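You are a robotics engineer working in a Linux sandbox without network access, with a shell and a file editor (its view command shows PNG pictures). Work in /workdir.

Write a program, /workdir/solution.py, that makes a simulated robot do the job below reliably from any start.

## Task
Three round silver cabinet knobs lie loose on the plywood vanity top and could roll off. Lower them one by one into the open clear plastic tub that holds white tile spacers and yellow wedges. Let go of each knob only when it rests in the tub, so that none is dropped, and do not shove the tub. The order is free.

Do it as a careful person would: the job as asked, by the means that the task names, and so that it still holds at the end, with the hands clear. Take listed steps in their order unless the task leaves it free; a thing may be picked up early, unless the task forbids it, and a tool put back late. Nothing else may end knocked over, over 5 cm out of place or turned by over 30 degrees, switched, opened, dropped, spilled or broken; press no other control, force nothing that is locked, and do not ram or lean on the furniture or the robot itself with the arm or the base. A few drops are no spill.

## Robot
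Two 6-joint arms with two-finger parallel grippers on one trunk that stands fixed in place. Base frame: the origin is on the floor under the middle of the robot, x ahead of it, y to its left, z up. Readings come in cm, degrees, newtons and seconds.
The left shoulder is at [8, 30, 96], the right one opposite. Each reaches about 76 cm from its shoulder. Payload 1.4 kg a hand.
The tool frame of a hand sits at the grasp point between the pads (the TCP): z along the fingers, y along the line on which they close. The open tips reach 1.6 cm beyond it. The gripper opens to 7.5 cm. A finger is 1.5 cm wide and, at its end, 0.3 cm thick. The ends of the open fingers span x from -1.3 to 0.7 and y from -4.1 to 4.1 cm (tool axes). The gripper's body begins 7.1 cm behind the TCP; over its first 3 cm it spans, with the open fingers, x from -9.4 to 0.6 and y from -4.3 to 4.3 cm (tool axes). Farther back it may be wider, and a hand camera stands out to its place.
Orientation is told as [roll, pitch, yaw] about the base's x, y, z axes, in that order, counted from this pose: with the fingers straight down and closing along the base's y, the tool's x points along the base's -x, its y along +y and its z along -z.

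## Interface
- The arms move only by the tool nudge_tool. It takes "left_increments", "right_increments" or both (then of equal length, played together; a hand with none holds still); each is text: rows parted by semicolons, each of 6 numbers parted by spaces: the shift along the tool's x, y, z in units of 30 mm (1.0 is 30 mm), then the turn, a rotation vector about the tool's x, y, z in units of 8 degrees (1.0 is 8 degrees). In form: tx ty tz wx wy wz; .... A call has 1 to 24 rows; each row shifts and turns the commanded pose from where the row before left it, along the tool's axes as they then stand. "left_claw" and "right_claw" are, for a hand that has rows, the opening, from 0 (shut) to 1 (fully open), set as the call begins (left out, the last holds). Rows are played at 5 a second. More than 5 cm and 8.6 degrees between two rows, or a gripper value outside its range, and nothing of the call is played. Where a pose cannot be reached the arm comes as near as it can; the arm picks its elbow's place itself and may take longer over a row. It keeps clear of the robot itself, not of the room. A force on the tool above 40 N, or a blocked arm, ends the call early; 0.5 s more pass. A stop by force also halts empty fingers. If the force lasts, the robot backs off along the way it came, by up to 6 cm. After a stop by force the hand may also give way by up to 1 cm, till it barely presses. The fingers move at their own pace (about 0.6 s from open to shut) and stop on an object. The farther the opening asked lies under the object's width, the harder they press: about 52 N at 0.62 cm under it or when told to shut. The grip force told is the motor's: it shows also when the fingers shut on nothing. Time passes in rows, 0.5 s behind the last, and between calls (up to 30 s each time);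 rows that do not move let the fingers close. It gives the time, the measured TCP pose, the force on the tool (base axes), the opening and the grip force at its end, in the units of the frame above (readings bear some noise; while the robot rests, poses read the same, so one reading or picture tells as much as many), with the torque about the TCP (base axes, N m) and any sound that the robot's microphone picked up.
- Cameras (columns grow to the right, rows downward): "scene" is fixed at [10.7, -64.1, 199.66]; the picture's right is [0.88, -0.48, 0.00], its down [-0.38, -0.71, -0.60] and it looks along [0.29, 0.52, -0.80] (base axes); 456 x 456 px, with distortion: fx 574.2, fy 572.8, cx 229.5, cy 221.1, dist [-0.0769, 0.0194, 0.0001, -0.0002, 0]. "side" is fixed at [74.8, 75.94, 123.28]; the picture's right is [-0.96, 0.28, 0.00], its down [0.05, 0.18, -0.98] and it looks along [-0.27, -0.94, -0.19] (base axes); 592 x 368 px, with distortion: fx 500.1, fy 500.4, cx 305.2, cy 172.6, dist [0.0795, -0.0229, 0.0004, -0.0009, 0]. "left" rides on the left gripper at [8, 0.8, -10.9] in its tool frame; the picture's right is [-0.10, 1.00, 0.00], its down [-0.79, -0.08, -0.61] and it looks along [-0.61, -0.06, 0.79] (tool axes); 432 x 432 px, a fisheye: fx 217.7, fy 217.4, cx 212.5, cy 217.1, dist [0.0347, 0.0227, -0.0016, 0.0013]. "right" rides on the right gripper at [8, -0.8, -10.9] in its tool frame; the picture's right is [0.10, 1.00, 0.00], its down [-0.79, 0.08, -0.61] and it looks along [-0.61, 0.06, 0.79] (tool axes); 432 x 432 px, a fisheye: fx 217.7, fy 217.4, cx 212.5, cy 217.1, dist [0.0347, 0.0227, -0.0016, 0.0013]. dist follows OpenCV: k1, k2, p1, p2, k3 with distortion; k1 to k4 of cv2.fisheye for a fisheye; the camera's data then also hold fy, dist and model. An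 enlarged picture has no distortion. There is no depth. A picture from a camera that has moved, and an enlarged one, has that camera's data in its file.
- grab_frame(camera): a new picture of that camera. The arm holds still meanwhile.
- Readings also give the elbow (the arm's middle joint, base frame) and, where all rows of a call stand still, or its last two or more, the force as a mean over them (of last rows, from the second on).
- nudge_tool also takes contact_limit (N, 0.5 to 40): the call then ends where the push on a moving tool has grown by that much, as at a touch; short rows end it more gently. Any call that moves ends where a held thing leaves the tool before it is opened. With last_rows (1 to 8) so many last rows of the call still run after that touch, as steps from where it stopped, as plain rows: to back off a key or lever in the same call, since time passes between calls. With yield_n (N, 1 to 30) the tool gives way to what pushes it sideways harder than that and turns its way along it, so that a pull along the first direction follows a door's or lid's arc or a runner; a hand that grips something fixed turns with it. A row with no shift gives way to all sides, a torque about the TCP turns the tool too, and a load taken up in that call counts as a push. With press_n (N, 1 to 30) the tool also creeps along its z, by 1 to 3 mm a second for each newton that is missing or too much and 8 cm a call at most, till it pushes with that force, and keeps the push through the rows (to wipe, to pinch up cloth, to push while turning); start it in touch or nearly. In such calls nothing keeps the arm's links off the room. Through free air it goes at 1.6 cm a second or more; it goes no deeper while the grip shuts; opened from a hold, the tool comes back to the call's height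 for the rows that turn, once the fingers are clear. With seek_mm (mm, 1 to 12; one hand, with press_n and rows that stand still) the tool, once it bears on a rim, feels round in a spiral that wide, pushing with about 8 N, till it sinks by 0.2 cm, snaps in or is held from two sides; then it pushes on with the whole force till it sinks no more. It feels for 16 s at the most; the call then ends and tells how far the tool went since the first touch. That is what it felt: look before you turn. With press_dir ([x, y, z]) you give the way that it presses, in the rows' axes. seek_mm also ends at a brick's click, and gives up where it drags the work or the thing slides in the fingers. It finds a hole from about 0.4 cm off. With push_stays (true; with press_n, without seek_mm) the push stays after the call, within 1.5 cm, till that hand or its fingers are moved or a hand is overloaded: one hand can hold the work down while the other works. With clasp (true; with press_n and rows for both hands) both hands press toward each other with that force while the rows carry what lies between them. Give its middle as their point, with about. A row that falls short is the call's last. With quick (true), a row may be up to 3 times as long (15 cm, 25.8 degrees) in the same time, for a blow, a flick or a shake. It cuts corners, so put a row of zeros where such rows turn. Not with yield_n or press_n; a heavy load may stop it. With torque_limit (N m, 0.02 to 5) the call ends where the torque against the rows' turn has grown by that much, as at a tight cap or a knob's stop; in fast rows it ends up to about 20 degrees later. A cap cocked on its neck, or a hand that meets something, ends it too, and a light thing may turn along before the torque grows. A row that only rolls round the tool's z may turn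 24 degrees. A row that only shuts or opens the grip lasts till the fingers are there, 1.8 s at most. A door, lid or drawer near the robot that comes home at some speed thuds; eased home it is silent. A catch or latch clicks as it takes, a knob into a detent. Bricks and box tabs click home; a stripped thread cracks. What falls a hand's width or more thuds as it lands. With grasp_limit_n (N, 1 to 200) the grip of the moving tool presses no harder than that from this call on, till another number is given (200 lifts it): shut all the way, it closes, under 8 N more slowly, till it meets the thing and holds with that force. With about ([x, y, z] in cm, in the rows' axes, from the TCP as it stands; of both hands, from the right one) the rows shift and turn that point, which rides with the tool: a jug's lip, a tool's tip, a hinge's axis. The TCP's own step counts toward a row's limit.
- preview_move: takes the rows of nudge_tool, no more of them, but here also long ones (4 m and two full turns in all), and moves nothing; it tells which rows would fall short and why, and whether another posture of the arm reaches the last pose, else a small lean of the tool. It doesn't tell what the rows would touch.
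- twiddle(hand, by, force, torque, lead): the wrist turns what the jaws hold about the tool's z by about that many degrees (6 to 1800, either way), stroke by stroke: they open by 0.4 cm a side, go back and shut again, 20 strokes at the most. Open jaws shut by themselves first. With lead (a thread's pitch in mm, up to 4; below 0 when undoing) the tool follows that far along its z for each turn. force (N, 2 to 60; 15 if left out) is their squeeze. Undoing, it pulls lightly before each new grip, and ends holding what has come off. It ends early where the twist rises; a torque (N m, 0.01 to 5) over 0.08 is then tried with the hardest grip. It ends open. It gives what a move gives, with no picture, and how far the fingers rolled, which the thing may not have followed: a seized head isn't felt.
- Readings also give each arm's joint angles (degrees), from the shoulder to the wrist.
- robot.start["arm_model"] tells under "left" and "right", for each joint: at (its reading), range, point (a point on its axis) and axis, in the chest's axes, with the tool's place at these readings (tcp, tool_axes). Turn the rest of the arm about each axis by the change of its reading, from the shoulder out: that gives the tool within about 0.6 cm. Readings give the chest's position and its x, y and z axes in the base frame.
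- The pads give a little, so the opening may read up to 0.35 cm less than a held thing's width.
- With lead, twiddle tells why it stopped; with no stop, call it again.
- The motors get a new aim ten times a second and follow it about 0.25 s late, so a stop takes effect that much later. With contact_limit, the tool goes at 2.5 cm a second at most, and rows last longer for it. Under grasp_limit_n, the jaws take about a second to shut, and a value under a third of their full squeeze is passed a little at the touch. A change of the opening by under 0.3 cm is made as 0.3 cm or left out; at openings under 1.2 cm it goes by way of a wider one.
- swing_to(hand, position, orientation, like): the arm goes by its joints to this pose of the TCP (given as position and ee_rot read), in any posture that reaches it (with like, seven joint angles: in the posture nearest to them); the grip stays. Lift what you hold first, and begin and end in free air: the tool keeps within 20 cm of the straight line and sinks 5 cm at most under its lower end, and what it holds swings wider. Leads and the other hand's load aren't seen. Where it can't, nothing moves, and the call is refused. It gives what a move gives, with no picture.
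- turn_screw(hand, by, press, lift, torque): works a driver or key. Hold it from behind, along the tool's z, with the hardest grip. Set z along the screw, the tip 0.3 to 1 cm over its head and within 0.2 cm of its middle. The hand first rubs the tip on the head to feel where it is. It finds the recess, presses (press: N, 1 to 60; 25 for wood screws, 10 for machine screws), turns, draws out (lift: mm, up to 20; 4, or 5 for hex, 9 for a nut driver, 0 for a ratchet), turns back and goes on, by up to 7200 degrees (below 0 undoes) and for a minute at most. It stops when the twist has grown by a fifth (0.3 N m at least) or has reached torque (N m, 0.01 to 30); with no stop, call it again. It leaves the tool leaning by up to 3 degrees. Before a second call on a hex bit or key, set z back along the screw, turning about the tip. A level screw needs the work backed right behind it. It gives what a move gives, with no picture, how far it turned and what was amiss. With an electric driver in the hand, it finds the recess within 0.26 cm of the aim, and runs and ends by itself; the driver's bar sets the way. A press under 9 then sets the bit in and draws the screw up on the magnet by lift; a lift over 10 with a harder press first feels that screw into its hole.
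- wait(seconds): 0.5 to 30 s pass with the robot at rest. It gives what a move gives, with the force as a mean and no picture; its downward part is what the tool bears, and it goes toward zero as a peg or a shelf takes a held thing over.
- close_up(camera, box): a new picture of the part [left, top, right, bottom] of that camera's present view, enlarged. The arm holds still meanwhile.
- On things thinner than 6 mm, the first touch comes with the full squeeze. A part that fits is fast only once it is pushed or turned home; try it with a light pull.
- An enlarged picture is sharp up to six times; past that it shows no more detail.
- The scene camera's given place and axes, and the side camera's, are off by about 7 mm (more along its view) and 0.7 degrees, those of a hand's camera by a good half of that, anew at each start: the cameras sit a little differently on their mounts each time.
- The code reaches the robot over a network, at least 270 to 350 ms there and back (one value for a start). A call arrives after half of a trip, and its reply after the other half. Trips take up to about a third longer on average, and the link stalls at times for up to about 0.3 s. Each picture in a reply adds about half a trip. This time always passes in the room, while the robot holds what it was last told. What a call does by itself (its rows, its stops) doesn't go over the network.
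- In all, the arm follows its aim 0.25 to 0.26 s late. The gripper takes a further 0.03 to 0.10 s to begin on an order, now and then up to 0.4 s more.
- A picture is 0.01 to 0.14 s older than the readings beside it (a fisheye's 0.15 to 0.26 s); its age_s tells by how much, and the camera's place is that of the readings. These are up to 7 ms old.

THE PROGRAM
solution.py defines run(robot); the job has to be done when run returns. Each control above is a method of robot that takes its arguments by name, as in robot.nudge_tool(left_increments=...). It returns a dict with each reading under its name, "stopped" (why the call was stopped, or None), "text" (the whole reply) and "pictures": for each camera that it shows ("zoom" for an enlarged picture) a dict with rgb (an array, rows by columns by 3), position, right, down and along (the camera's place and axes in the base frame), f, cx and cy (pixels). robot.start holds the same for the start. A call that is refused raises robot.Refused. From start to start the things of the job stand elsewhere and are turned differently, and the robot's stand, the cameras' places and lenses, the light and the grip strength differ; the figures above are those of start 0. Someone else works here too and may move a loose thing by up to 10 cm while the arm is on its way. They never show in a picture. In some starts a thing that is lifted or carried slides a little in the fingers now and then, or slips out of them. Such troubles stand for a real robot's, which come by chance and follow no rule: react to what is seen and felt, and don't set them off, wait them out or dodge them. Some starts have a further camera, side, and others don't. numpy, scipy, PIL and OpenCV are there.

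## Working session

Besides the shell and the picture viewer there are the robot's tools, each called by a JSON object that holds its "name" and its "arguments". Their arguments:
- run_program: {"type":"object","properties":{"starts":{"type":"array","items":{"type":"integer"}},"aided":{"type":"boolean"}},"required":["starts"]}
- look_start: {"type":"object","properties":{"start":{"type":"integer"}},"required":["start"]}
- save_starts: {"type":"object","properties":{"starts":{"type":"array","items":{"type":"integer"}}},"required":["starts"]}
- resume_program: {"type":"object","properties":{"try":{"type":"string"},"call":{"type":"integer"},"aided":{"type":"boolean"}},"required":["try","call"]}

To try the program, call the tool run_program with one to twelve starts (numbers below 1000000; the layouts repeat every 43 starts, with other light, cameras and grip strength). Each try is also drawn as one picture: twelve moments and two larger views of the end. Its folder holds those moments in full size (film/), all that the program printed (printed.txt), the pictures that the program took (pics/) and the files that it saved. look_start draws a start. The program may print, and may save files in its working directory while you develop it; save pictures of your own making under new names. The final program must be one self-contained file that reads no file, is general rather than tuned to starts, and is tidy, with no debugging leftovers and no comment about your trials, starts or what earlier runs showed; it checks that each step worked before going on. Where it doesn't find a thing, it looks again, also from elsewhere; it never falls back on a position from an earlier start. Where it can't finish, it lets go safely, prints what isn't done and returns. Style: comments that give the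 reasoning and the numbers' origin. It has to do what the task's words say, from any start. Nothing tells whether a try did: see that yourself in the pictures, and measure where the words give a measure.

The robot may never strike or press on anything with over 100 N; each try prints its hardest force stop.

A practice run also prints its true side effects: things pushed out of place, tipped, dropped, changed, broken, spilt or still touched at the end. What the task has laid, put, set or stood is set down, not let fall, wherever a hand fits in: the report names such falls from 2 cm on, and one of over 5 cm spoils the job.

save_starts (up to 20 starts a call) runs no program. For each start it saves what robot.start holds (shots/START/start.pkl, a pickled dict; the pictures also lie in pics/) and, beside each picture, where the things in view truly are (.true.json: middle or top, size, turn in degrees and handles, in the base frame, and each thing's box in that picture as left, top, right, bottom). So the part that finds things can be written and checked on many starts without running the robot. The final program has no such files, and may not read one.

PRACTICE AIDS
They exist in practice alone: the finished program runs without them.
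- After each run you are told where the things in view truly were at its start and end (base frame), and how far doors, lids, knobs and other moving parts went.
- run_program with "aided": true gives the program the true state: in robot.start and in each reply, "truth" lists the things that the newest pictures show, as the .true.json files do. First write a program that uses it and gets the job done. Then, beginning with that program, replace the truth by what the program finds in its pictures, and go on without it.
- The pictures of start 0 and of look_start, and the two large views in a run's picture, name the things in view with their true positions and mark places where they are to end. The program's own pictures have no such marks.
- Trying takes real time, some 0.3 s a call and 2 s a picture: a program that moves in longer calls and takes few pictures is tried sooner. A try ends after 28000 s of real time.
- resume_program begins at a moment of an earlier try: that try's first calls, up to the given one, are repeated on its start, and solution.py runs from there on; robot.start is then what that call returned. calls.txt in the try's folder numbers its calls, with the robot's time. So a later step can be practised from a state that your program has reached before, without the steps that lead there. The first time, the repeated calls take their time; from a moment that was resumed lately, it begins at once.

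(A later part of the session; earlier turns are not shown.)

{"name": "run_program", "arguments": {"starts": [1021,1023,1027,1032,1035,1038]}}

```text
start 1021: the program ran to its end; ended at 330 s after 230 calls; force stops 0; side effects: none; picture: runs/070_start1021/film.png
truly, at the start (base frame, cm): cabinet knob middle [50.2, 27.8, 90.8], turned 114.0 degrees; clear plastic tub middle [61.2, 6.5, 93.5], turned 90.0 degrees; cabinet knob middle [55.0, -4.3, 90.8], turned 94.0 degrees; cabinet knob middle [49.7, 12.7, 90.8], turned -107.0 degrees; construction screw middle [45.9, -14.5, 90.4], turned -88.0 degrees; construction screw middle [45.9, -14.5, 91.2], turned 92.0 degrees; construction screw middle [45.9, -14.5, 92.0], turned -88.0 degrees; construction screw middle [45.9, -14.5, 92.8], turned 91.0 degrees; construction screw middle [47.0, -15.1, 90.4], turned 92.0 degrees; construction screw middle [47.0, -15.1, 91.2], turned -88.0 degrees; construction screw middle [45.9, -14.5, 93.6], turned -88.0 degrees; construction screw middle [47.0, -15.1, 92.0], turned 92.0 degrees; construction screw middle [47.0, -15.1, 92.8], turned -88.0 degrees; construction screw middle [47.0, -15.1, 93.6], turned 91.0 degrees; bit holder middle [48.6, -16.5, 94.7], turned -88.0 degrees; construction screw middle [48.0, -14.4, 90.4], turned -89.0 degrees
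truly, at the end (base frame, cm): cabinet knob middle [60.6, 5.4, 93.6], turned 103.0 degrees; clear plastic tub middle [61.2, 6.5, 93.5], turned 90.0 degrees; cabinet knob middle [61.2, 9.3, 93.9], turned 157.0 degrees; cabinet knob middle [64.4, 6.7, 93.7], turned -98.0 degrees; bit holder middle [48.6, -16.5, 94.7], turned -88.0 degrees; construction screw middle [47.0, -15.1, 92.0], turned 92.0 degrees
truly, parts that move: screw box lid turns from 0 (shut) to 168 (open) degrees: -0 at the start, -0 to -0 on the way, -0 at the end; left chest top drawer slides from 0 (shut) to 412 (open) mm: 0 at the start, 0 to 0 on the way, 0 at the end
3 of 3 knobs were set down in the tub.

start 1023: the program ran to its end; ended at 871 s after 599 calls; force stops 1, the hardest at 40 N; side effects: none; picture: runs/070_start1023/film.png
truly, at the start (base frame, cm): cabinet knob middle [56.6, 14.5, 90.8], turned -163.0 degrees; clear plastic tub middle [61.5, 0.7, 93.5], turned -90.0 degrees; cabinet knob middle [57.0, -9.8, 90.8], turned 105.0 degrees; cabinet knob middle [48.2, 10.1, 90.8], turned 10.0 degrees; construction screw middle [45.9, -19.5, 90.4], turned -88.0 degrees; construction screw middle [45.9, -19.5, 91.2], turned 92.0 degrees; construction screw middle [45.9, -19.5, 92.0], turned -88.0 degrees; construction screw middle [45.9, -19.5, 92.8], turned 91.0 degrees; construction screw middle [45.9, -19.5, 93.6], turned -88.0 degrees; construction screw middle [47.0, -20.1, 92.8], turned -88.0 degrees; construction screw middle [47.0, -20.1, 93.6], turned 91.0 degrees; construction screw middle [48.0, -19.4, 90.4], turned -89.0 degrees; bit holder middle [48.6, -21.5, 94.7], turned -88.0 degrees; construction screw middle [48.0, -19.4, 93.6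], turned -89.0 degrees; construction screw middle [49.0, -20.0, 90.4], turned 92.0 degrees; construction screw middle [49.0, -20.0, 91.2], turned -88.0 degrees
truly, at the end (base frame, cm): cabinet knob middle [61.0, 2.0, 93.7], turned -114.0 degrees; clear plastic tub middle [61.3, 1.2, 93.5], turned -93.0 degrees; cabinet knob middle [66.2, -1.4, 93.9], turned 96.0 degrees; cabinet knob middle [63.9, 3.1, 93.6], turned 22.0 degrees; construction screw middle [45.9, -19.5, 93.6], turned -88.0 degrees; bit holder middle [48.6, -21.5, 94.7], turned -88.0 degrees; construction screw middle [47.0, -20.1, 93.6], turned 91.0 degrees; screw box middle [48.5, -19.7, 98.0], turned -88.0 degrees; construction screw middle [49.0, -20.0, 93.6], turned 92.0 degrees; screw box lid middle [48.5, -19.7, 107.3], turned to -0.0 degrees (shut 0.0, open 168.0); construction screw middle [50.0, -19.3, 93.6], turned -88.0 degrees; construction screw middle [51.1, -19.9, 93.6], turned 92.0 degrees
truly, parts that move: screw box lid turns from 0 (shut) to 168 (open) degrees: -0 at the start, -0 to -0 on the way, -0 at the end; left chest top drawer slides from 0 (shut) to 412 (open) mm: 0 at the start, 0 to 0 on the way, 0 at the end
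Setback: the left arm stopped: stopped in row 5 (left hand): the force on the tool passed its limit at 40 N (the readings are from after the stop); the commanded pose is now the measured one.
Setback: the knob did not come to rest on the wedges.
Setback: the knob did not come to rest on the wedges.
Setback: the knob did not come to rest on the wedges.
Setback: the knob did not come to rest on the wedges.
Setback: the knob did not come to rest on the wedges.
Setback: the knob could not be set down in the tub.
Setback: the knob did not come to rest on the wedges.
Setback: the knob did not come to rest on the wedges.
3 of 3 knobs were set down in the tub.

start 1027: the program ran to its end; ended at 324 s after 213 calls; force stops 0; side effects: none; picture: runs/070_start1027/film.png
truly, at the start (base frame, cm): cabinet knob middle [49.0, 2.7, 90.8], turned -171.0 degrees; clear plastic tub middle [61.7, 2.3, 93.5], turned 169.0 degrees; cabinet knob middle [56.1, -13.3, 90.8], turned 58.0 degrees; cabinet knob middle [42.4, 3.5, 90.8], turned -148.0 degrees; construction screw middle [45.9, -19.5, 90.4], turned -88.0 degrees; construction screw middle [45.9, -19.5, 91.2], turned 92.0 degrees; construction screw middle [45.9, -19.5, 92.0], turned -88.0 degrees; construction screw middle [45.9, -19.5, 92.8], turned 91.0 degrees; construction screw middle [47.0, -20.1, 90.4], turned 92.0 degrees; construction screw middle [45.9, -19.5, 93.6], turned -88.0 degrees; construction screw middle [47.0, -20.1, 91.2], turned -88.0 degrees; construction screw middle [47.0, -20.1, 92.0], turned 92.0 degrees; construction screw middle [47.0, -20.1, 92.8], turned -88.0 degrees; construction screw middle [47.0, -20.1, 93.6], turned 91.0 degrees; construction screw middle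 [48.0, -19.4, 90.4], turned -89.0 degrees; construction screw middle [48.0, -19.4, 91.2], turned 92.0 degrees
truly, at the end (base frame, cm): cabinet knob middle [62.6, 5.4, 93.7], turned -145.0 degrees; clear plastic tub middle [61.7, 2.3, 93.5], turned 169.0 degrees; cabinet knob middle [61.4, 1.6, 93.6], turned 113.0 degrees; cabinet knob middle [64.1, -0.5, 93.8], turned -140.0 degrees; construction screw middle [45.9, -19.5, 93.6], turned -88.0 degrees; construction screw middle [45.9, -19.5, 92.8], turned 91.0 degrees; construction screw middle [45.9, -19.5, 92.0], turned -88.0 degrees; bit holder middle [48.6, -21.5, 94.7], turned -88.0 degrees; construction screw middle [47.0, -20.1, 93.6], turned 91.0 degrees; construction screw middle [45.9, -19.5, 91.2], turned 92.0 degrees; construction screw middle [47.0, -20.1, 92.8], turned -88.0 degrees; construction screw middle [45.9, -19.5, 90.4], turned -88.0 degrees; screw box middle [48.5, -19.7, 98.0], turned -88.0 degrees; construction screw middle [48.0, -19.4, 93.6], turned -89.0 degrees; construction screw middle [48.0, -19.4, 92.8], turned 92.0 degrees; construction screw middle [48.0, -19.4, 92.0], turned -88.0 degrees
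truly, parts that move: screw box lid turns from 0 (shut) to 168 (open) degrees: -0 at the start, -0 to -0 on the way, -0 at the end
3 of 3 knobs were set down in the tub.

start 1032: the program ran to its end; ended at 325 s after 213 calls; force stops 0; side effects: none; picture: runs/070_start1032/film.png
truly, at the start (base frame, cm): cabinet knob middle [54.1, 18.9, 90.8], turned 76.0 degrees; clear plastic tub middle [66.5, 4.9, 93.5], turned -94.0 degrees; cabinet knob middle [46.7, -11.1, 90.8], turned -66.0 degrees; cabinet knob middle [52.0, -1.1, 90.8], turned 30.0 degrees; construction screw middle [50.9, -19.5, 90.4], turned -88.0 degrees; construction screw middle [50.9, -19.5, 91.2], turned 92.0 degrees; construction screw middle [50.9, -19.5, 92.0], turned -88.0 degrees; construction screw middle [52.0, -20.1, 90.4], turned 92.0 degrees; construction screw middle [50.9, -19.5, 92.8], turned 91.0 degrees; construction screw middle [52.0, -20.1, 91.2], turned -88.0 degrees; construction screw middle [52.0, -20.1, 92.0], turned 92.0 degrees; construction screw middle [50.9, -19.5, 93.6], turned -88.0 degrees; construction screw middle [52.0, -20.1, 92.8], turned -88.0 degrees; construction screw middle [52.0, -20.1, 93.6], turned 91.0 degrees; construction screw middle [53.0, -19.4, 90.4], turned -89.0 degrees; construction screw middle [53.0, -19.4, 91.2], turned 92.0 degrees
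truly, at the end (base frame, cm): cabinet knob middle [69.1, 4.5, 93.5], turned 78.0 degrees; clear plastic tub middle [66.5, 4.9, 93.5], turned -94.0 degrees; cabinet knob middle [66.3, 5.9, 93.3], turned -22.0 degrees; cabinet knob middle [66.4, 2.1, 93.9], turned 43.0 degrees
Setback: a knob slipped out of the fingers.
3 of 3 knobs were set down in the tub.

start 1035: the program ran to its end; ended at 350 s after 211 calls; force stops 0; side effects: none; picture: runs/070_start1035/film.png
truly, at the start (base frame, cm): cabinet knob middle [55.8, 34.2, 90.8], turned 157.0 degrees; clear plastic tub middle [59.2, 7.9, 93.5], turned 57.0 degrees; cabinet knob middle [42.8, 0.5, 90.8], turned 61.0 degrees; cabinet knob middle [43.0, 9.7, 90.8], turned 39.0 degrees; construction screw middle [45.9, -14.5, 90.4], turned -88.0 degrees; construction screw middle [45.9, -14.5, 91.2], turned 92.0 degrees; construction screw middle [45.9, -14.5, 92.0], turned -88.0 degrees; construction screw middle [45.9, -14.5, 92.8], turned 91.0 degrees; construction screw middle [47.0, -15.1, 90.4], turned 92.0 degrees; construction screw middle [47.0, -15.1, 91.2], turned -88.0 degrees; construction screw middle [45.9, -14.5, 93.6], turned -88.0 degrees; construction screw middle [47.0, -15.1, 92.0], turned 92.0 degrees; construction screw middle [47.0, -15.1, 92.8], turned -88.0 degrees; construction screw middle [47.0, -15.1, 93.6], turned 91.0 degrees; bit holder middle [48.6, -16.5, 94.7], turned -88.0 degrees; construction screw middle [48.0, -14.4, 93.6], turned -89.0 degrees
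truly, at the end (base frame, cm): cabinet knob middle [62.0, 6.0, 93.7], turned 111.0 degrees; clear plastic tub middle [59.2, 7.9, 93.5], turned 57.0 degrees; cabinet knob middle [56.5, 8.6, 93.6], turned 72.0 degrees; cabinet knob middle [60.7, 10.1, 93.9], turned 23.0 degrees; construction screw middle [45.9, -14.5, 93.6], turned -88.0 degrees; construction screw middle [45.9, -14.5, 92.8], turned 91.0 degrees; construction screw middle [45.9, -14.5, 92.0], turned -88.0 degrees; bit holder middle [48.6, -16.5, 94.7], turned -88.0 degrees; construction screw middle [47.0, -15.1, 93.6], turned 91.0 degrees; construction screw middle [45.9, -14.5, 91.2], turned 92.0 degrees; construction screw middle [47.0, -15.1, 92.8], turned -88.0 degrees; construction screw middle [47.0, -15.1, 92.0], turned 92.0 degrees; construction screw middle [45.9, -14.5, 90.4], turned -88.0 degrees; construction screw middle [47.0, -15.1, 91.2], turned -88.0 degrees; construction screw middle [47.0, -15.1, 90.4], turned 92.0 degrees
truly, parts that move: screw box lid turns from 0 (shut) to 168 (open) degrees: -0 at the start, -0 to -0 on the way, -0 at the end; left chest top drawer slides from 0 (shut) to 412 (open) mm: 0 at the start, 0 to 0 on the way, 0 at the end
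Setback: the knob may have been moved.
Setback: the knob may have been moved.
3 of 3 knobs were set down in the tub.

start 1038: the program ran to its end; ended at 436 s after 302 calls; force stops 0; side effects: none; picture: runs/070_start1038/film.png
truly, at the start (base frame, cm): cabinet knob middle [56.9, 24.5, 90.8], turned -23.0 degrees; clear plastic tub middle [66.4, -0.1, 93.5], turned -77.0 degrees; cabinet knob middle [53.6, -7.6, 90.8], turned -135.0 degrees; cabinet knob middle [48.6, 18.8, 90.8], turned 131.0 degrees; construction screw middle [50.9, -19.5, 90.4], turned -88.0 degrees; construction screw middle [50.9, -19.5, 91.2], turned 92.0 degrees; construction screw middle [50.9, -19.5, 92.0], turned -88.0 degrees; construction screw middle [52.0, -20.1, 90.4], turned 92.0 degrees; construction screw middle [50.9, -19.5, 92.8], turned 91.0 degrees; construction screw middle [52.0, -20.1, 91.2], turned -88.0 degrees; construction screw middle [52.0, -20.1, 92.0], turned 92.0 degrees; construction screw middle [50.9, -19.5, 93.6], turned -88.0 degrees; construction screw middle [52.0, -20.1, 92.8], turned -88.0 degrees; construction screw middle [52.0, -20.1, 93.6], turned 91.0 degrees; construction screw middle [53.0, -19.4, 90.4], turned -89.0 degrees; construction screw middle [53.0, -19.4, 91.2], turned 92.0 degrees
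truly, at the end (base frame, cm): cabinet knob middle [68.3, 3.3, 93.9], turned -60.0 degrees; clear plastic tub middle [66.4, -0.1, 93.5], turned -77.0 degrees; cabinet knob middle [66.8, -0.6, 93.6], turned -124.0 degrees; cabinet knob middle [69.8, -0.2, 93.7], turned 98.0 degrees
truly, parts that move: left chest top drawer slides from 0 (shut) to 412 (open) mm: 0 at the start, 0 to 0 on the way, 0 at the end; screw box lid turns from 0 (shut) to 168 (open) degrees: -0 at the start, -0 to -0 on the way, -0 at the end
Setback: the knob is not where it was.
3 of 3 knobs were set down in the tub.
```

View /workdir/runs/070_start1023/film.png

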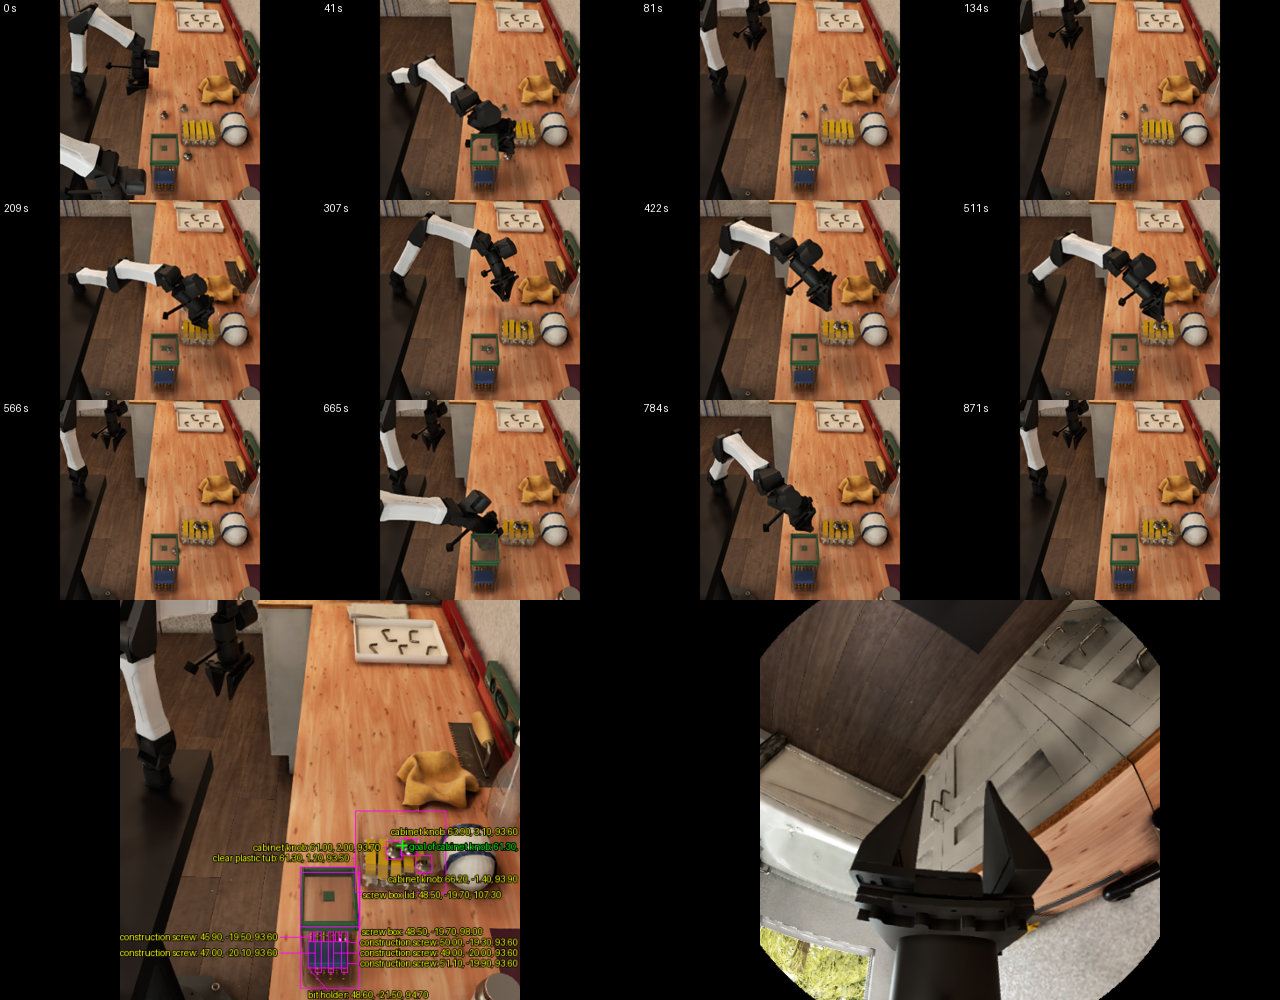

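```bash
cd /workdir && ls runs/070_start1023 runs/070_start1023/film; cat dev/calls.py; cat dev/sp.py; grep -n -i "force on\|stopped" runs/070_start1023/calls.txt | cut -c1-300 | head; head -5 runs/070_start1023/calls.txt | cut -c1-400
```

```text
runs/070_start1023:
calls.txt
film
film.png
pics
printed.txt
solution.py

runs/070_start1023/film:
00_0s.png
01_41s.png
02_81s.png
03_134s.png
04_209s.png
05_307s.png
06_422s.png
07_511s.png
08_566s.png
09_665s.png
10_784s.png
11_871s.png
import sys,pickle,glob,numpy as np
d=sorted(glob.glob('/workdir/runs/*'+sys.argv[1]))[-1]; a,b=int(sys.argv[2]),int(sys.argv[3]); L=pickle.load(open(d+'/log.pkl','rb')); n=0
for e in L[1:]:
    if e[0]=='note': continue
    n+=1
    if a<=n<=b:
        r=e[2]; h='left' if any('left' in k for k in e[1]) or e[1].get('camera')=='left' else 'right'
        if e[0]=='nudge_tool':
            rows=np.array([[float(x) for x in q.split()] for q in e[1][h+'_increments'].split(';')])
            print(n,r['clock'],h,len(rows),(rows.sum(0)*[3,3,3,8,8,8]).round(2),e[1].get(h+'_claw',''),'->',r[h+'_position'],r[h+'_ee_rot'],'F',r[h+'_force'],'w',r[h+'_gripper_width'],r[h+'_joint angles'],(r['stopped'] or '')[:20])
        else:
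            T=r.get('truth') or []
            print(n,e[0],e[1].get('camera'),[(t['name'][-5:],t['centre'],t['tilt']) for t in T if 'knob' in t['name'] or 'wedge' in t['name'] or 'tub' in t['name']])
from lib import *
import sys
def calls(run):
    d=sorted(glob.glob('/workdir/runs/*'+run))[-1]
    return [e for e in pickle.load(open(d+'/log.pkl','rb')) if e[0]!='note']
if __name__=='__main__':
    ims=[]; run=None
    for a in sys.argv[2:]:
        if 'start' in a: L=calls(a); run=a; continue
        for p in L[int(a)][2]['pictures'].values():
            im=cv2.resize(np.ascontiguousarray(p['rgb']),(480,480)); cv2.putText(im,run+' #'+a,(5,20),0,0.6,(0,255,0),2); ims.append(im)
    save('a.png',tile(ims,int(sys.argv[1])))
1 0.2 s close_up
2 2.0 s nudge_tool
3 3.8 s nudge_tool
4 7.0 s nudge_tool
5 7.4 s close_up
```

```bash
cd /workdir && ./mk.sh && cat src/z_dev.py && cat dev/pl.sh && grep -n "note(" src/[a-e]*.py | cut -c1-220
```

```text
1807 ../solution.py


import pickle as _pickle, traceback as _tb, time as _time, builtins as _bi
np.set_printoptions(precision=2, suppress=True, linewidth=200)
_LOG = []
_TXT = open("notes.txt", "w")
def _say(*a): _bi.print(*a, file=_TXT, flush=True)
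def print(*a): _say(">>", *a); _bi.print(*a)
def _fmt(a):
    if isinstance(a, Pose):
        z = a.axes[:, 2]
        if z[2] > 0.9: return "<%s yaw%.0f ax%s>" % (a.at, bearing(a.axes[:, 0]), np.degrees(z[:2]).round(1))
        return "<%s h%.0f t%.1f>" % (a.at, bearing(z), math.degrees(math.acos(np.clip(-z[2], -1, 1))))
    if isinstance(a, (float, np.floating)): return "%.2f" % a
    return str(a)
def note(*args):
    _LOG.append(("note", args[0], [(a.at.copy(), a.axes.copy()) if isinstance(a, Pose) else a for a in args[1:]]))
    _say("   ", *map(_fmt, args))
class _Spy:
    def __init__(self, robot):
        self._r, self.start, self.Refused, self.n = robot, robot.start, robot.Refused, 0
        _LOG.append(("start", {}, robot.start))
    def __getattr__(self, name):
        def call(**kw):
            r = getattr(self._r, name)(**kw); self.n += 1
            _LOG.append((name, kw, r))
            if r.get("pictures") and "truth" in r:
                _say("#%d" % self.n, kw.get("camera"), [(t["name"][:3], t["centre"], t.get("tilt") if "knob" in t["name"] else t.get("yaw")) for t in r["truth"] if "knob" in t["name"] or "tub" in t["name"]])
            elif r.get("pictures"): _say("#%d" % self.n, kw.get("camera"))
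            odd = [l for l in r["text"].split("\n") if not l.startswith(("left_", "right_", "chest", "clock", "left joints allow", "right joints allow")) and l.strip()]
            if name == "nudge_tool" and (odd or r.get("stopped")): _say("#%d" % self.n, "TEXT", r.get("clock"), r.get("stopped"), odd)
            return r
        return call
_run = run
def run(robot):
    try: _run(_Spy(robot))
    except Exception: print("CRASH", _tb.format_exc())
    finally: _pickle.dump(_LOG, open("log.pkl", "wb"))
#!/bin/sh
# compact log: truth only when it changes; no candidates unless asked
python - "$@" <<'P'
import sys,re,glob
d=sorted(glob.glob('/workdir/runs/*'+sys.argv[1]))[-1]; skip=sys.argv[2].split(',') if len(sys.argv)>2 else ['candidate','option']
last=set(); n=''
for l in open(d+'/notes.txt'):
    l=l.rstrip()
    m=re.match(r'#(\d+) (scene|left|right|None)(.*)',l)
    if m:
        n=m.group(1); items=re.findall(r"\('(...)', \[(.*?)\], (.*?)\)",m.group(3)); new=[i for i in items if i not in last]
        last|=set(items)
        if new: print('  TRUE',' '.join('%s[%s]%s'%i for i in new))
        continue
    if 'TEXT' in l and ' None ["' in l and 'out of reach' not in l and 'sound' not in l and l.count('"')<=2 and "joints allow" in l and l.rstrip().endswith(']"]'): continue
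    w=l.split()
    if w and w[0] in skip: continue
    print(n,re.sub(r' +',' ',l)[:210])
P
src/b_vision.py:445:    note("stayed", area[beyond < 0].sum(), area[(beyond > 0) & (beyond < 10)].sum())
src/e_job.py:95:            note("mount", arm.name, measured, arm.mount.at - arm.told_mount.at)
src/e_job.py:99:            note("via", arm.name, via)
src/e_job.py:146:        note("box", box, quality)
src/e_job.py:178:        note("tub", camera.name, tub, quality)
src/e_job.py:203:            note("candidate", camera.name, knob, quality)
src/e_job.py:238:            note("ways", knob, [(t.arm.name[0], t.taker and (t.stance.opening, t.taker.name[0]), round(float(r.max()), 2)) for t, r in ratings.items()])
src/e_job.py:253:            note("task", task.knob, task.arm.name, task.taker and task.stance.opening, SPOTS[spot], tries, reach)
src/e_job.py:265:            note("other", other, score, quality)
src/e_job.py:267:        note("sight", arm.name, seen, quality, arm.hand)
src/e_job.py:303:        note("learnt", arm.offset, np.degrees(Rotation.from_matrix(arm.twist).as_rotvec()))
src/e_job.py:312:        note("pick", task.arm.name, plan.hand, plan.score, plan.strokes)
src/e_job.py:349:            note("rim", grip_point(arm.hand.inverse() @ knob), arm.hand.at - grip_pose(knob, axes).at, arm.lead)
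src/e_job.py:372:        note("hook", arm.hand.inverse() @ knob, arm.hand.at - hooked.at, arm.lead)
src/e_job.py:377:            note("drawn", arm.hand.at - goal, arm.lead)
src/e_job.py:381:            note("raked", (knob.at - arm.hand.at) @ turned("Z", bearing(-plan.way)), arm.lead)
src/e_job.py:398:            note("held", grip_point(held), np.degrees(np.arccos(seen.axes[:, 2] @ knob.axes[:, 2])), quality, arm.width)
src/e_job.py:406:        note("shut", arm.width)
src/e_job.py:415:            note("shut", arm.width)
src/e_job.py:440:            note("lower", arm.hand.at, arm.lead, gap, bend @ ahead)
src/e_job.py:447:                note("eased", arm.hand.at, arm.lead, lowest_point(arm.hand @ arm.held) - floor - gap)
src/e_job.py:461:        note("tub sight", seen, quality, self.room.tub, arm.hand, arm.doubt)
src/e_job.py:470:        note("learnt", arm.offset, np.degrees(Rotation.from_matrix(arm.twist).as_rotvec()))
src/e_job.py:490:        note("drop", near[best], plans.hand[best], plans.hover[best], plans.score[best])
src/e_job.py:547:        note("opened", arm.hand.at, arm.lead)
src/e_job.py:550:        note("look", self.scene.close_up(self.room.tub.at, 11) and 0)
src/e_job.py:557:        note("stowed", knob, seen, quality)
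```

{"name": "run_program", "arguments": {"starts": [1023], "aided": true}}

```text
start 1023: the program ran to its end; ended at 402 s after 280 calls; force stops 0; side effects: none; picture: runs/071_start1023/film.png
truly, at the start (base frame, cm): cabinet knob middle [56.6, 14.5, 90.8], turned -163.0 degrees; clear plastic tub middle [61.5, 0.7, 93.5], turned -90.0 degrees; cabinet knob middle [57.0, -9.8, 90.8], turned 105.0 degrees; cabinet knob middle [48.2, 10.1, 90.8], turned 10.0 degrees; construction screw middle [45.9, -19.5, 90.4], turned -88.0 degrees; construction screw middle [45.9, -19.5, 91.2], turned 92.0 degrees; construction screw middle [45.9, -19.5, 92.0], turned -88.0 degrees; construction screw middle [45.9, -19.5, 92.8], turned 91.0 degrees; construction screw middle [45.9, -19.5, 93.6], turned -88.0 degrees; construction screw middle [47.0, -20.1, 92.8], turned -88.0 degrees; construction screw middle [47.0, -20.1, 93.6], turned 91.0 degrees; construction screw middle [48.0, -19.4, 90.4], turned -89.0 degrees; bit holder middle [48.6, -21.5, 94.7], turned -88.0 degrees; construction screw middle [48.0, -19.4, 93.6], turned -89.0 degrees; construction screw middle [49.0, -20.0, 90.4], turned 92.0 degrees; construction screw middle [49.0, -20.0, 91.2], turned -88.0 degrees
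truly, at the end (base frame, cm): cabinet knob middle [60.5, 2.4, 93.7], turned -109.0 degrees; clear plastic tub middle [61.4, 1.0, 93.5], turned -92.0 degrees; cabinet knob middle [61.6, -1.8, 93.9], turned 63.0 degrees; cabinet knob middle [63.9, 1.0, 93.5], turned 17.0 degrees; construction screw middle [45.9, -19.5, 93.6], turned -88.0 degrees; bit holder middle [48.6, -21.5, 94.7], turned -88.0 degrees; construction screw middle [47.0, -20.1, 93.6], turned 91.0 degrees; construction screw middle [47.0, -20.1, 92.0], turned 92.0 degrees; construction screw middle [47.0, -20.1, 90.4], turned 92.0 degrees; screw box middle [48.5, -19.7, 98.0], turned -88.0 degrees; construction screw middle [48.0, -19.4, 93.6], turned -89.0 degrees; construction screw middle [48.0, -19.4, 92.8], turned 92.0 degrees; construction screw middle [48.0, -19.4, 92.0], turned -88.0 degrees; construction screw middle [48.0, -19.4, 91.2], turned 92.0 degrees; construction screw middle [49.0, -20.0, 93.6], turned 92.0 degrees; construction screw middle [49.0, -20.0, 92.8], turned -88.0 degrees
truly, parts that move: screw box lid turns from 0 (shut) to 168 (open) degrees: -0 at the start, -0 to -0 on the way, -0 at the end; left chest top drawer slides from 0 (shut) to 412 (open) mm: 0 at the start, 0 to 0 on the way, 0 at the end
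3 of 3 knobs were set down in the tub.
```

```bash
cd /workdir; dev/pl.sh 071_start1023 candidate,option,lower,via | head -150
```

```text
  TRUE cab[56.6, 14.5, 90.8]0 cle[61.5, 0.7, 93.5]-90.0 cab[57.0, -9.8, 90.8]0 cab[48.2, 10.1, 90.8]0
1  mount left True [-0.03 0.36 -0.19]
5  mount right True [ 0.34 0.09 -0.22]
10  box <[ 47.75 -20.25 89.6 ] yaw95 ax[0. 0.]> 0.69
11  tub scene <[60.44 0.09 89.6 ] yaw-89 ax[ 0. -0.]> 0.72
14  ways <[ 56.04 -10.25 89.6 ] yaw0 ax[0. 0.]> [('l', None, -inf), ('r', None, -inf), ('l', (4.6, 'r'), -inf), ('l', (2.0, 'l'), -1.0), ('l', (2.0, 'r'), -1.11), ('r', (4.6, 'l'), -inf), ('r', (2.0, 'l'), -1.16),
14  ways <[47.25 9.4 89.6 ] yaw-0 ax[ 0. -0.]> [('l', None, 1.89), ('r', None, 1.98)]
14  ways <[55.54 13.72 89.6 ] yaw-0 ax[ 0. -0.]> [('l', None, 1.88), ('r', None, -0.02)]
14  task <[ 56.04 -10.25 89.6 ] yaw0 ax[0. 0.]> left 2.00 [-0.75 -1.6 3.07] 0 60.35
14  task <[47.25 9.4 89.6 ] yaw-0 ax[ 0. -0.]> right None [-0.75 2.4 2.98] 0 64.67
14  task <[55.54 13.72 89.6 ] yaw-0 ax[ 0. -0.]> left None [ 3. -0. 3.29] 0 63.65
14  pick left <[ 57.43 -10.43 90.9 ] h-7 t52.5> -0.13 2
17  tub sight <[61.72 -1.2 90.77] yaw-95 ax[-1.3 2.2]> 0.68 <[60.44 0.09 89.6 ] yaw-89 ax[ 0. -0.]> <[ 53.51 -6.08 103.46] h-10 t57.4> 3.50
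17  learnt [-1.05 0.89 -1.18] [-0.97 1.23 1.34]
18  sight left <[55.04 -9.98 89.73] yaw0 ax[-0.8 0.4]> 0.61 <[ 52.46 -5.18 102.28] h-9 t56.1>
18  pick left <[ 57.43 -10.43 90.9 ] h-7 t55.0> 0.12 3
21  tub sight <[61.28 0.54 90.02] yaw-94 ax[-0.5 0.2]> 0.65 <[60.44 0.09 89.6 ] yaw-95 ax[ 0. -0.]> <[ 57.45 -10.8 97.65] h-10 t60.1> 1.26
21  learnt [-1.84 0.42 -1.6 ] [-1.05 1.61 1.4 ]
22  sight left <[ 55.1 -10.07 89.61] yaw0 ax[-0.7 -0.2]> 0.61 <[ 56.7 -11.23 97.21] h-10 t59.6>
23  sight left <[ 55.07 -10.07 89.63] yaw-0 ax[-0.6 -0.1]> 0.61 <[ 56.71 -11.23 97.21] h-10 t59.6>
23  pick left <[ 56.38 -10.32 90.9 ] h-10 t52.5> 0.55 2
25  sight left <[ 55.02 -10.03 89.58] yaw-0 ax[-0.2 0.3]> 0.61 <[ 56.42 -10.28 93.29] h-11 t54.3>
27  sight left <[ 54.96 -10.08 89.56] yaw-0 ax[-0.2 0.1]> 0.62 <[ 56.45 -10.38 92.69] h-11 t54.0>
27  hook <[ 1.74 -0.03 -0.38] h-180 t52.5> [-0.03 0.04 -0.15] [ 0.07 0.16 -0.23]
27  drawn [ 0.44 0.03 -0.37] [-0.36 0.13 0.14]
  TRUE cle[61.4, 1.0, 93.5]-92.0 cab[55.7, -9.2, 90.9]0
34  sight left <[53.28 -9.6 89.48] yaw0 ax[0.5 0.2]> 0.53 <[54.71 -9.98 90.87] h-10 t52.3>
34  raked [-1.47 0.13 -1.41] [-0.07 -0.2 0.62]
34  drawn [ 0.08 -0.12 0.04] [-0.16 -0.08 0.58]
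  TRUE cab[54.8, -9.2, 90.8]0
36  sight left <[52.09 -9.61 89.64] yaw0 ax[ 1.2 -0.1]> 0.48 <[53.45 -9.9 90.94] h-10 t52.9>
36  raked [-1.37 0.04 -1.33] [-0.14 -0.09 0.58]
36  drawn [ 0.04 -0.2 0.08] [-0.18 0.11 0.5 ]
  TRUE cab[53.5, -9.0, 90.8]0
38  sight left <[50.8 -9.44 89.55] yaw0 ax[0.3 0. ]> 0.53 <[51.89 -9.7 90.97] h-10 t53.9>
38  raked [-1.11 0.06 -1.42] [-0.13 0.07 0.51]
38  drawn [ 0.2 -0.03 0.19] [-0.33 0.11 0.32]
  TRUE cab[52.4, -8.5, 90.8]0
40  sight left <[49.67 -9.06 89.56] yaw0 ax[0. 0.1]> 0.53 <[50.57 -9.28 91.1 ] h-10 t54.2>
40  raked [-0.92 0.06 -1.54] [-0.28 0.08 0.31]
  TRUE cab[52.4, -8.5, 90.9]0
47  box <[ 47.75 -20.25 89.6 ] yaw95 ax[0. 0.]> 0.70
48  tub scene <[60.34 0.35 89.6 ] yaw-91 ax[ 0. -0.]> 0.71
48  stayed 62.00 0.00
62  ways <[47.25 9.4 89.6 ] yaw-0 ax[ 0. -0.]> [('l', None, 1.51), ('r', None, 1.71)]
62  ways <[55.54 13.71 89.6 ] yaw-0 ax[ 0. -0.]> [('l', None, 1.49), ('r', None, -0.02)]
62  ways <[49.67 -9.06 89.6 ] yaw0 ax[0. 0.]> [('l', None, 0.38), ('r', None, 0.21), ('l', (4.6, 'r'), -0.86), ('l', (2.0, 'l'), 1.04), ('l', (2.0, 'r'), 1.11), ('r', (4.6, 'l'), -1.08), ('r', (2.0, 'l'), 0.63), (
62  task <[47.25 9.4 89.6 ] yaw-0 ax[ 0. -0.]> right None [0.75 3.2 3.03] 0 64.53
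62  task <[55.54 13.71 89.6 ] yaw-0 ax[ 0. -0.]> left None [-3. 2.4 3.26] 0 63.13
62  task <[49.67 -9.06 89.6 ] yaw0 ax[0. 0.]> left 2.00 [ 0. -0.8 2.95] 0 61.39
62  pick left <[ 50.52 -10.17 90.9 ] h-53 t50.0> 1.78 1
62  pick left <[ 50.52 -10.17 90.9 ] h-53 t50.0> 1.78 1
66  sight left <[50.71 -9. 90.02] yaw0 ax[-5.3 1.1]> 0.59 <[ 50.88 -10.04 97.55] h-51 t56.9>
66  pick left <[51.15 -9.88 90.9 ] h-45 t50.0> 1.58 1
68  sight left <[50.1 -8.89 89.64] yaw0 ax[-0.5 0.5]> 0.63 <[ 51.05 -10.08 93.97] h-45 t53.0>
70  sight left <[50.15 -8.77 89.53] yaw0 ax[-0. 0.3]> 0.63 <[51.17 -9.98 93.2 ] h-45 t52.1>
70  hook <[ 1.89 0.01 -0.19] h180 t50.0> [-0.04 0.02 0.02] [-0.01 -0.02 -0.73]
70  drawn [ 0.44 -0.45 -0.38] [-0.45 0.43 -0.35]
  TRUE cab[51.2, -7.4, 90.9]0
79  sight left <[49.01 -7.58 89.69] yaw0 ax[-0.2 0.6]> 0.55 <[50.01 -8.53 90.71] h-45 t50.1>
79  raked [-1.39 -0.03 -1.01] [-0.03 0.07 0.85]
79  drawn [-0.18 0.09 0.23] [ 0.17 -0.02 0.62]
  TRUE cab[50.6, -6.9, 90.9]0
82  sight left <[48.39 -7.1 89.51] yaw0 ax[0.1 0. ]> 0.57 <[48.83 -7.49 91.1 ] h-44 t49.6>
82  raked [-0.59 -0.03 -1.6 ] [ 0.32 -0.13 0.47]
89  box <[ 47.75 -20.25 89.6 ] yaw95 ax[0. 0.]> 0.70
90  tub scene <[60.34 0.36 89.6 ] yaw-91 ax[ 0. -0.]> 0.72
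90  stayed 62.25 0.00
100  ways <[47.25 9.4 89.6 ] yaw-0 ax[ 0. -0.]> [('l', None, 1.73), ('r', None, 1.71)]
100  ways <[55.54 13.71 89.6 ] yaw-0 ax[ 0. -0.]> [('l', None, 1.71), ('r', None, -0.02)]
100  ways <[49.66 -7.33 89.6 ] yaw0 ax[0. 0.]> [('l', None, 0.6), ('r', None, 1.38)]
100  task <[47.25 9.4 89.6 ] yaw-0 ax[ 0. -0.]> left None [ 3. -0. 3.29] 0 63.44
100  task <[55.54 13.71 89.6 ] yaw-0 ax[ 0. -0.]> left None [-0.75 -0.8 3.05] 0 61.07
100  task <[49.66 -7.33 89.6 ] yaw0 ax[0. 0.]> right None [0. 3.2 2.93] 1 64.91
100  pick left <[47.18 9.43 89.6 ] h-27 t40.0> 2.50 0
100  pick left <[47.18 9.43 89.6 ] h-27 t40.0> 2.50 0
103  sight left <[45.8 10.03 89.28] yaw0 ax[ 1. -0.4]> 0.61 <[47.51 9.58 95.63] h-26 t47.6>
103  learnt [-0.48 -0.17 -1.5 ] [-0.1 4.42 -0.2 ]
104  sight left <[47.38 9.35 89.53] yaw-0 ax[-0.1 -0.1]> 0.62 <[48.87 8.99 95.99] h-26 t48.5>
104  pick left <[47.31 9.38 89.6 ] h-27 t40.0> 2.50 0
108  sight left <[47.48 9.34 89.51] yaw-0 ax[0.4 0.3]> 0.61 <[47.61 9.18 92.99] h-26 t44.2>
112  sight left <[47.57 9.33 89.51] yaw-0 ax[0.1 0.4]> 0.55 <[47.63 9.29 91.21] h-26 t42.0>
115  sight left <[47.66 9.25 89.54] yaw-0 ax[-0.3 0.1]> 0.53 <[47.55 9.42 89.68] h-26 t40.0>
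115  rim [-0.3 -0.11 -0.09] [-0.04 0.14 0.14] [-0.07 -0.04 -0.36]
115  shut 2.86
115  shut 2.82
  TRUE cab[48.4, 10.1, 92.2]2
119  held [-0.34 -0. -0.08] 0.59 0.36 2.82
119  ways <[55.54 13.71 89.6 ] yaw-0 ax[ 0. -0.]> [('l', None, 1.83), ('r', None, -0.02)]
119  ways <[49.66 -7.33 89.6 ] yaw0 ax[0. 0.]> [('l', None, 0.6), ('r', None, 1.38)]
119  drop [0. 3.2 2.93] <[63.51 -0.11 92.78] h-9 t46.0> <[ 63.44 -0.06 100.65] h-11 t52.7> 1.38
  TRUE cab[56.2, 1.9, 101.8]15
123  held [-0.32 0.01 -0.11] 0.29 0.31 2.82
124  tub sight <[60.16 -0.12 89.48] yaw-96 ax[2.3 0.3]> 0.72 <[60.44 0.09 89.6 ] yaw-94 ax[ 0. -0.]> <[ 55.54 1.29 100.85] h-11 t52.7> 1.50
124  learnt [-0.56 -0.02 -1.21] [-0.76 2.86 0.72]
124  ways <[55.54 13.71 89.6 ] yaw-0 ax[ 0. -0.]> [('l', None, 1.89), ('r', None, -0.02)]
124  ways <[49.66 -7.33 89.6 ] yaw0 ax[0. 0.]> [('l', None, 0.53), ('r', None, 1.23)]
124  drop [0. 2.4 2.88] <[62.76 -0.16 92.75] h-9 t47.5> <[ 62.69 -0.11 100.67] h-11 t54.3> 1.80
  TRUE cab[63.0, 0.3, 101.3]14
127  tub sight <[60.86 0.68 90.02] yaw-96 ax[-0.4 0. ]> 0.76 <[60.44 0.09 89.6 ] yaw-96 ax[ 0. -0.]> <[ 62.51 -0.16 100.59] h-11 t54.0> 0.74
127  learnt [-0.91 -0.61 -1.64] [-0.76 3.19 0.68]
127  drop [0. 2.4 2.88] <[62.76 -0.16 92.75] h-9 t47.5> <[ 62.69 -0.11 100.67] h-11 t54.3> 1.80
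  TRUE cab[63.6, 1.0, 99.1]12
130  tub sight <[60.51 0.11 89.49] yaw-96 ax[-0.1 -0.1]> 0.74 <[60.44 0.09 89.6 ] yaw-96 ax[ 0. -0.]> <[62.84 -0.01 97.93] h-10 t51.8> 0.00
130  learnt [-0.97 -0.62 -1.53] [-0.68 3.24 0.58]
  TRUE cab[63.6, 1.1, 96.3]9
133  tub sight <[60.37 -0.06 89.55] yaw-96 ax[0.6 0.1]> 0.75 <[60.44 0.09 89.6 ] yaw-96 ax[ 0. -0.]> <[62.61 -0.08 95.21] h-10 t49.2> 0.00
133  learnt [-0.95 -0.48 -1.46] [-0.75 2.77 0.68]
134  held [-0.32 0. -0.1 ] 0.10 0.30 2.82
134  eased [62.89 -0.23 92.62] [-0.09 0.3 0. ] 0.00
134  opened [62.95 -0.13 92.67] [-0.12 0.19 0.76]
  TRUE cab[63.9, 1.0, 93.5]7
144  stowed <[63.09 -0.26 92.53] yaw18 ax[-7.9 1.8]> <[63. 0.24 92.58] yaw-0 ax[-1.2 -6.8]> 0.64
145  look 0
149  box <[ 47.75 -20.25 89.6 ] yaw95 ax[0. 0.]> 0.70
150  tub scene <[60.37 0.37 89.6 ] yaw-91 ax[ 0. -0.]> 0.63
150  stayed 51.25 0.00
159  ways <[55.54 13.71 89.6 ] yaw-0 ax[ 0. -0.]> [('l', None, 0.65), ('r', None, -0.25)]
159  ways <[49.65 -7.33 89.6 ] yaw0 ax[0. 0.]> [('l', None, 0.53), ('r', None, -0.14)]
159  task <[55.54 13.71 89.6 ] yaw-0 ax[ 0. -0.]> left None [-0.75 -0.8 3.05] 0 61.09
159  task <[49.65 -7.33 89.6 ] yaw0 ax[0. 0.]> left None [ 3. -0. 3.29] 1 63.34
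159  pick left <[55.5 13.77 89.6 ] h-56 t40.0> 2.31 0
159  pick left <[55.5 13.77 89.6 ] h-56 t40.0> 2.31 0
163  sight left <[56.18 13.68 89.6 ] yaw-0 ax[-4.8 -0.4]> 0.60 <[55.85 13.7 96. ] h-50 t45.8>
163  learnt [-1.16 -0.41 -1.45] [ 1.62 4.72 -1.63]
164  sight left <[55.54 13.7 89.59] yaw-0 ax[-1. -0.]> 0.60 <[55.64 13.76 95.99] h-53 t43.7>
164  pick left <[55.41 13.76 89.6 ] h-56 t40.0> 2.31 0
166  sight left <[55.46 13.73 89.65] yaw-0 ax[-0.2 -0. ]> 0.59 <[55.53 13.58 92.77] h-54 t43.0>
168  sight left <[55.54 13.77 89.5 ] yaw-0 ax[-0.1 0.3]> 0.54 <[55.57 13.74 91.11] h-55 t41.5>
171  sight left <[55.6 13.77 89.57] yaw-0 ax[-0.1 0.4]> 0.49 <[55.47 13.84 89.73] h-56 t40.4>
171  rim [-0.25 0.07 -0.1 ] [-0.09 0. 0.17] [ 0.01 0.18 -0.69]
171  shut 2.86
171  shut 2.82
  TRUE cab[56.6, 14.4, 92.2]1
176  held [-0.27 -0.01 -0.11] 0.61 0.34 2.82
176  ways <[49.65 -7.33 89.6 ] yaw0 ax[0. 0.]> [('l', None, 0.49), ('r', None, -0.14)]
176  drop [-0.75 -0.8 3.05] <[59.59 0.94 92.8 ] h-9 t40.0> <[ 59.51 0.98 100.56] h-12 t47.0> 0.45
  TRUE cab[52.9, 3.3, 101.7]10
180  held [-0.26 0.01 -0.12] 0.13 0.30 2.82
181  tub sight <[58.7 -1.59 89.03] yaw-95 ax[3.9 3.2]> 0.69 <[60.44 0.09 89.6 ] yaw-96 ax[ 0. -0.]> <[ 51.36 2.19 100.46] h-12 t46.5> 1.50
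181  learnt [-0.03 0.76 -1.04] [0.12 3.12 0.32]
181  ways <[49.65 -7.33 89.6 ] yaw0 ax[0. 0.]> [('l', None, 0.54), ('r', None, -0.08)]
181  drop [-0.75 -0.8 3.05] <[59.6 0.92 92.8 ] h-9 t40.0> <[ 59.52 0.96 100.55] h-12 t47.0> 0.38
  TRUE cab[59.3, 0.7, 101.5]7
184  tub sight <[61.24 0.75 89.94] yaw-96 ax[0.2 1. ]> 0.65 <[60.44 0.09 89.6 ] yaw-95 ax[ 0. -0.]> <[ 59.28 0.92 100.81] h-12 t47.2> 0.74
184  learnt [-0.86 -0.06 -1.39] [-0.43 3.07 0.96]
184  drop [-0.75 -0.8 3.05] <[59.63 0.93 92.82] h-9 t41.5> <[ 59.55 0.97 100.57] h-12 t48.5> 0.34
  TRUE cab[60.6, 1.5, 99.2]6
187  tub sight <[60.41 0.21 89.57] yaw-96 ax[0.1 0.1]> 0.64 <[60.44 0.09 89.6 ] yaw-96 ax[ 0. -0.]> <[59.73 0.91 98.08] h-11 t46.1> 0.00
187  learnt [-0.84 -0.2 -1.35] [-0.51 3.01 1.04]
```

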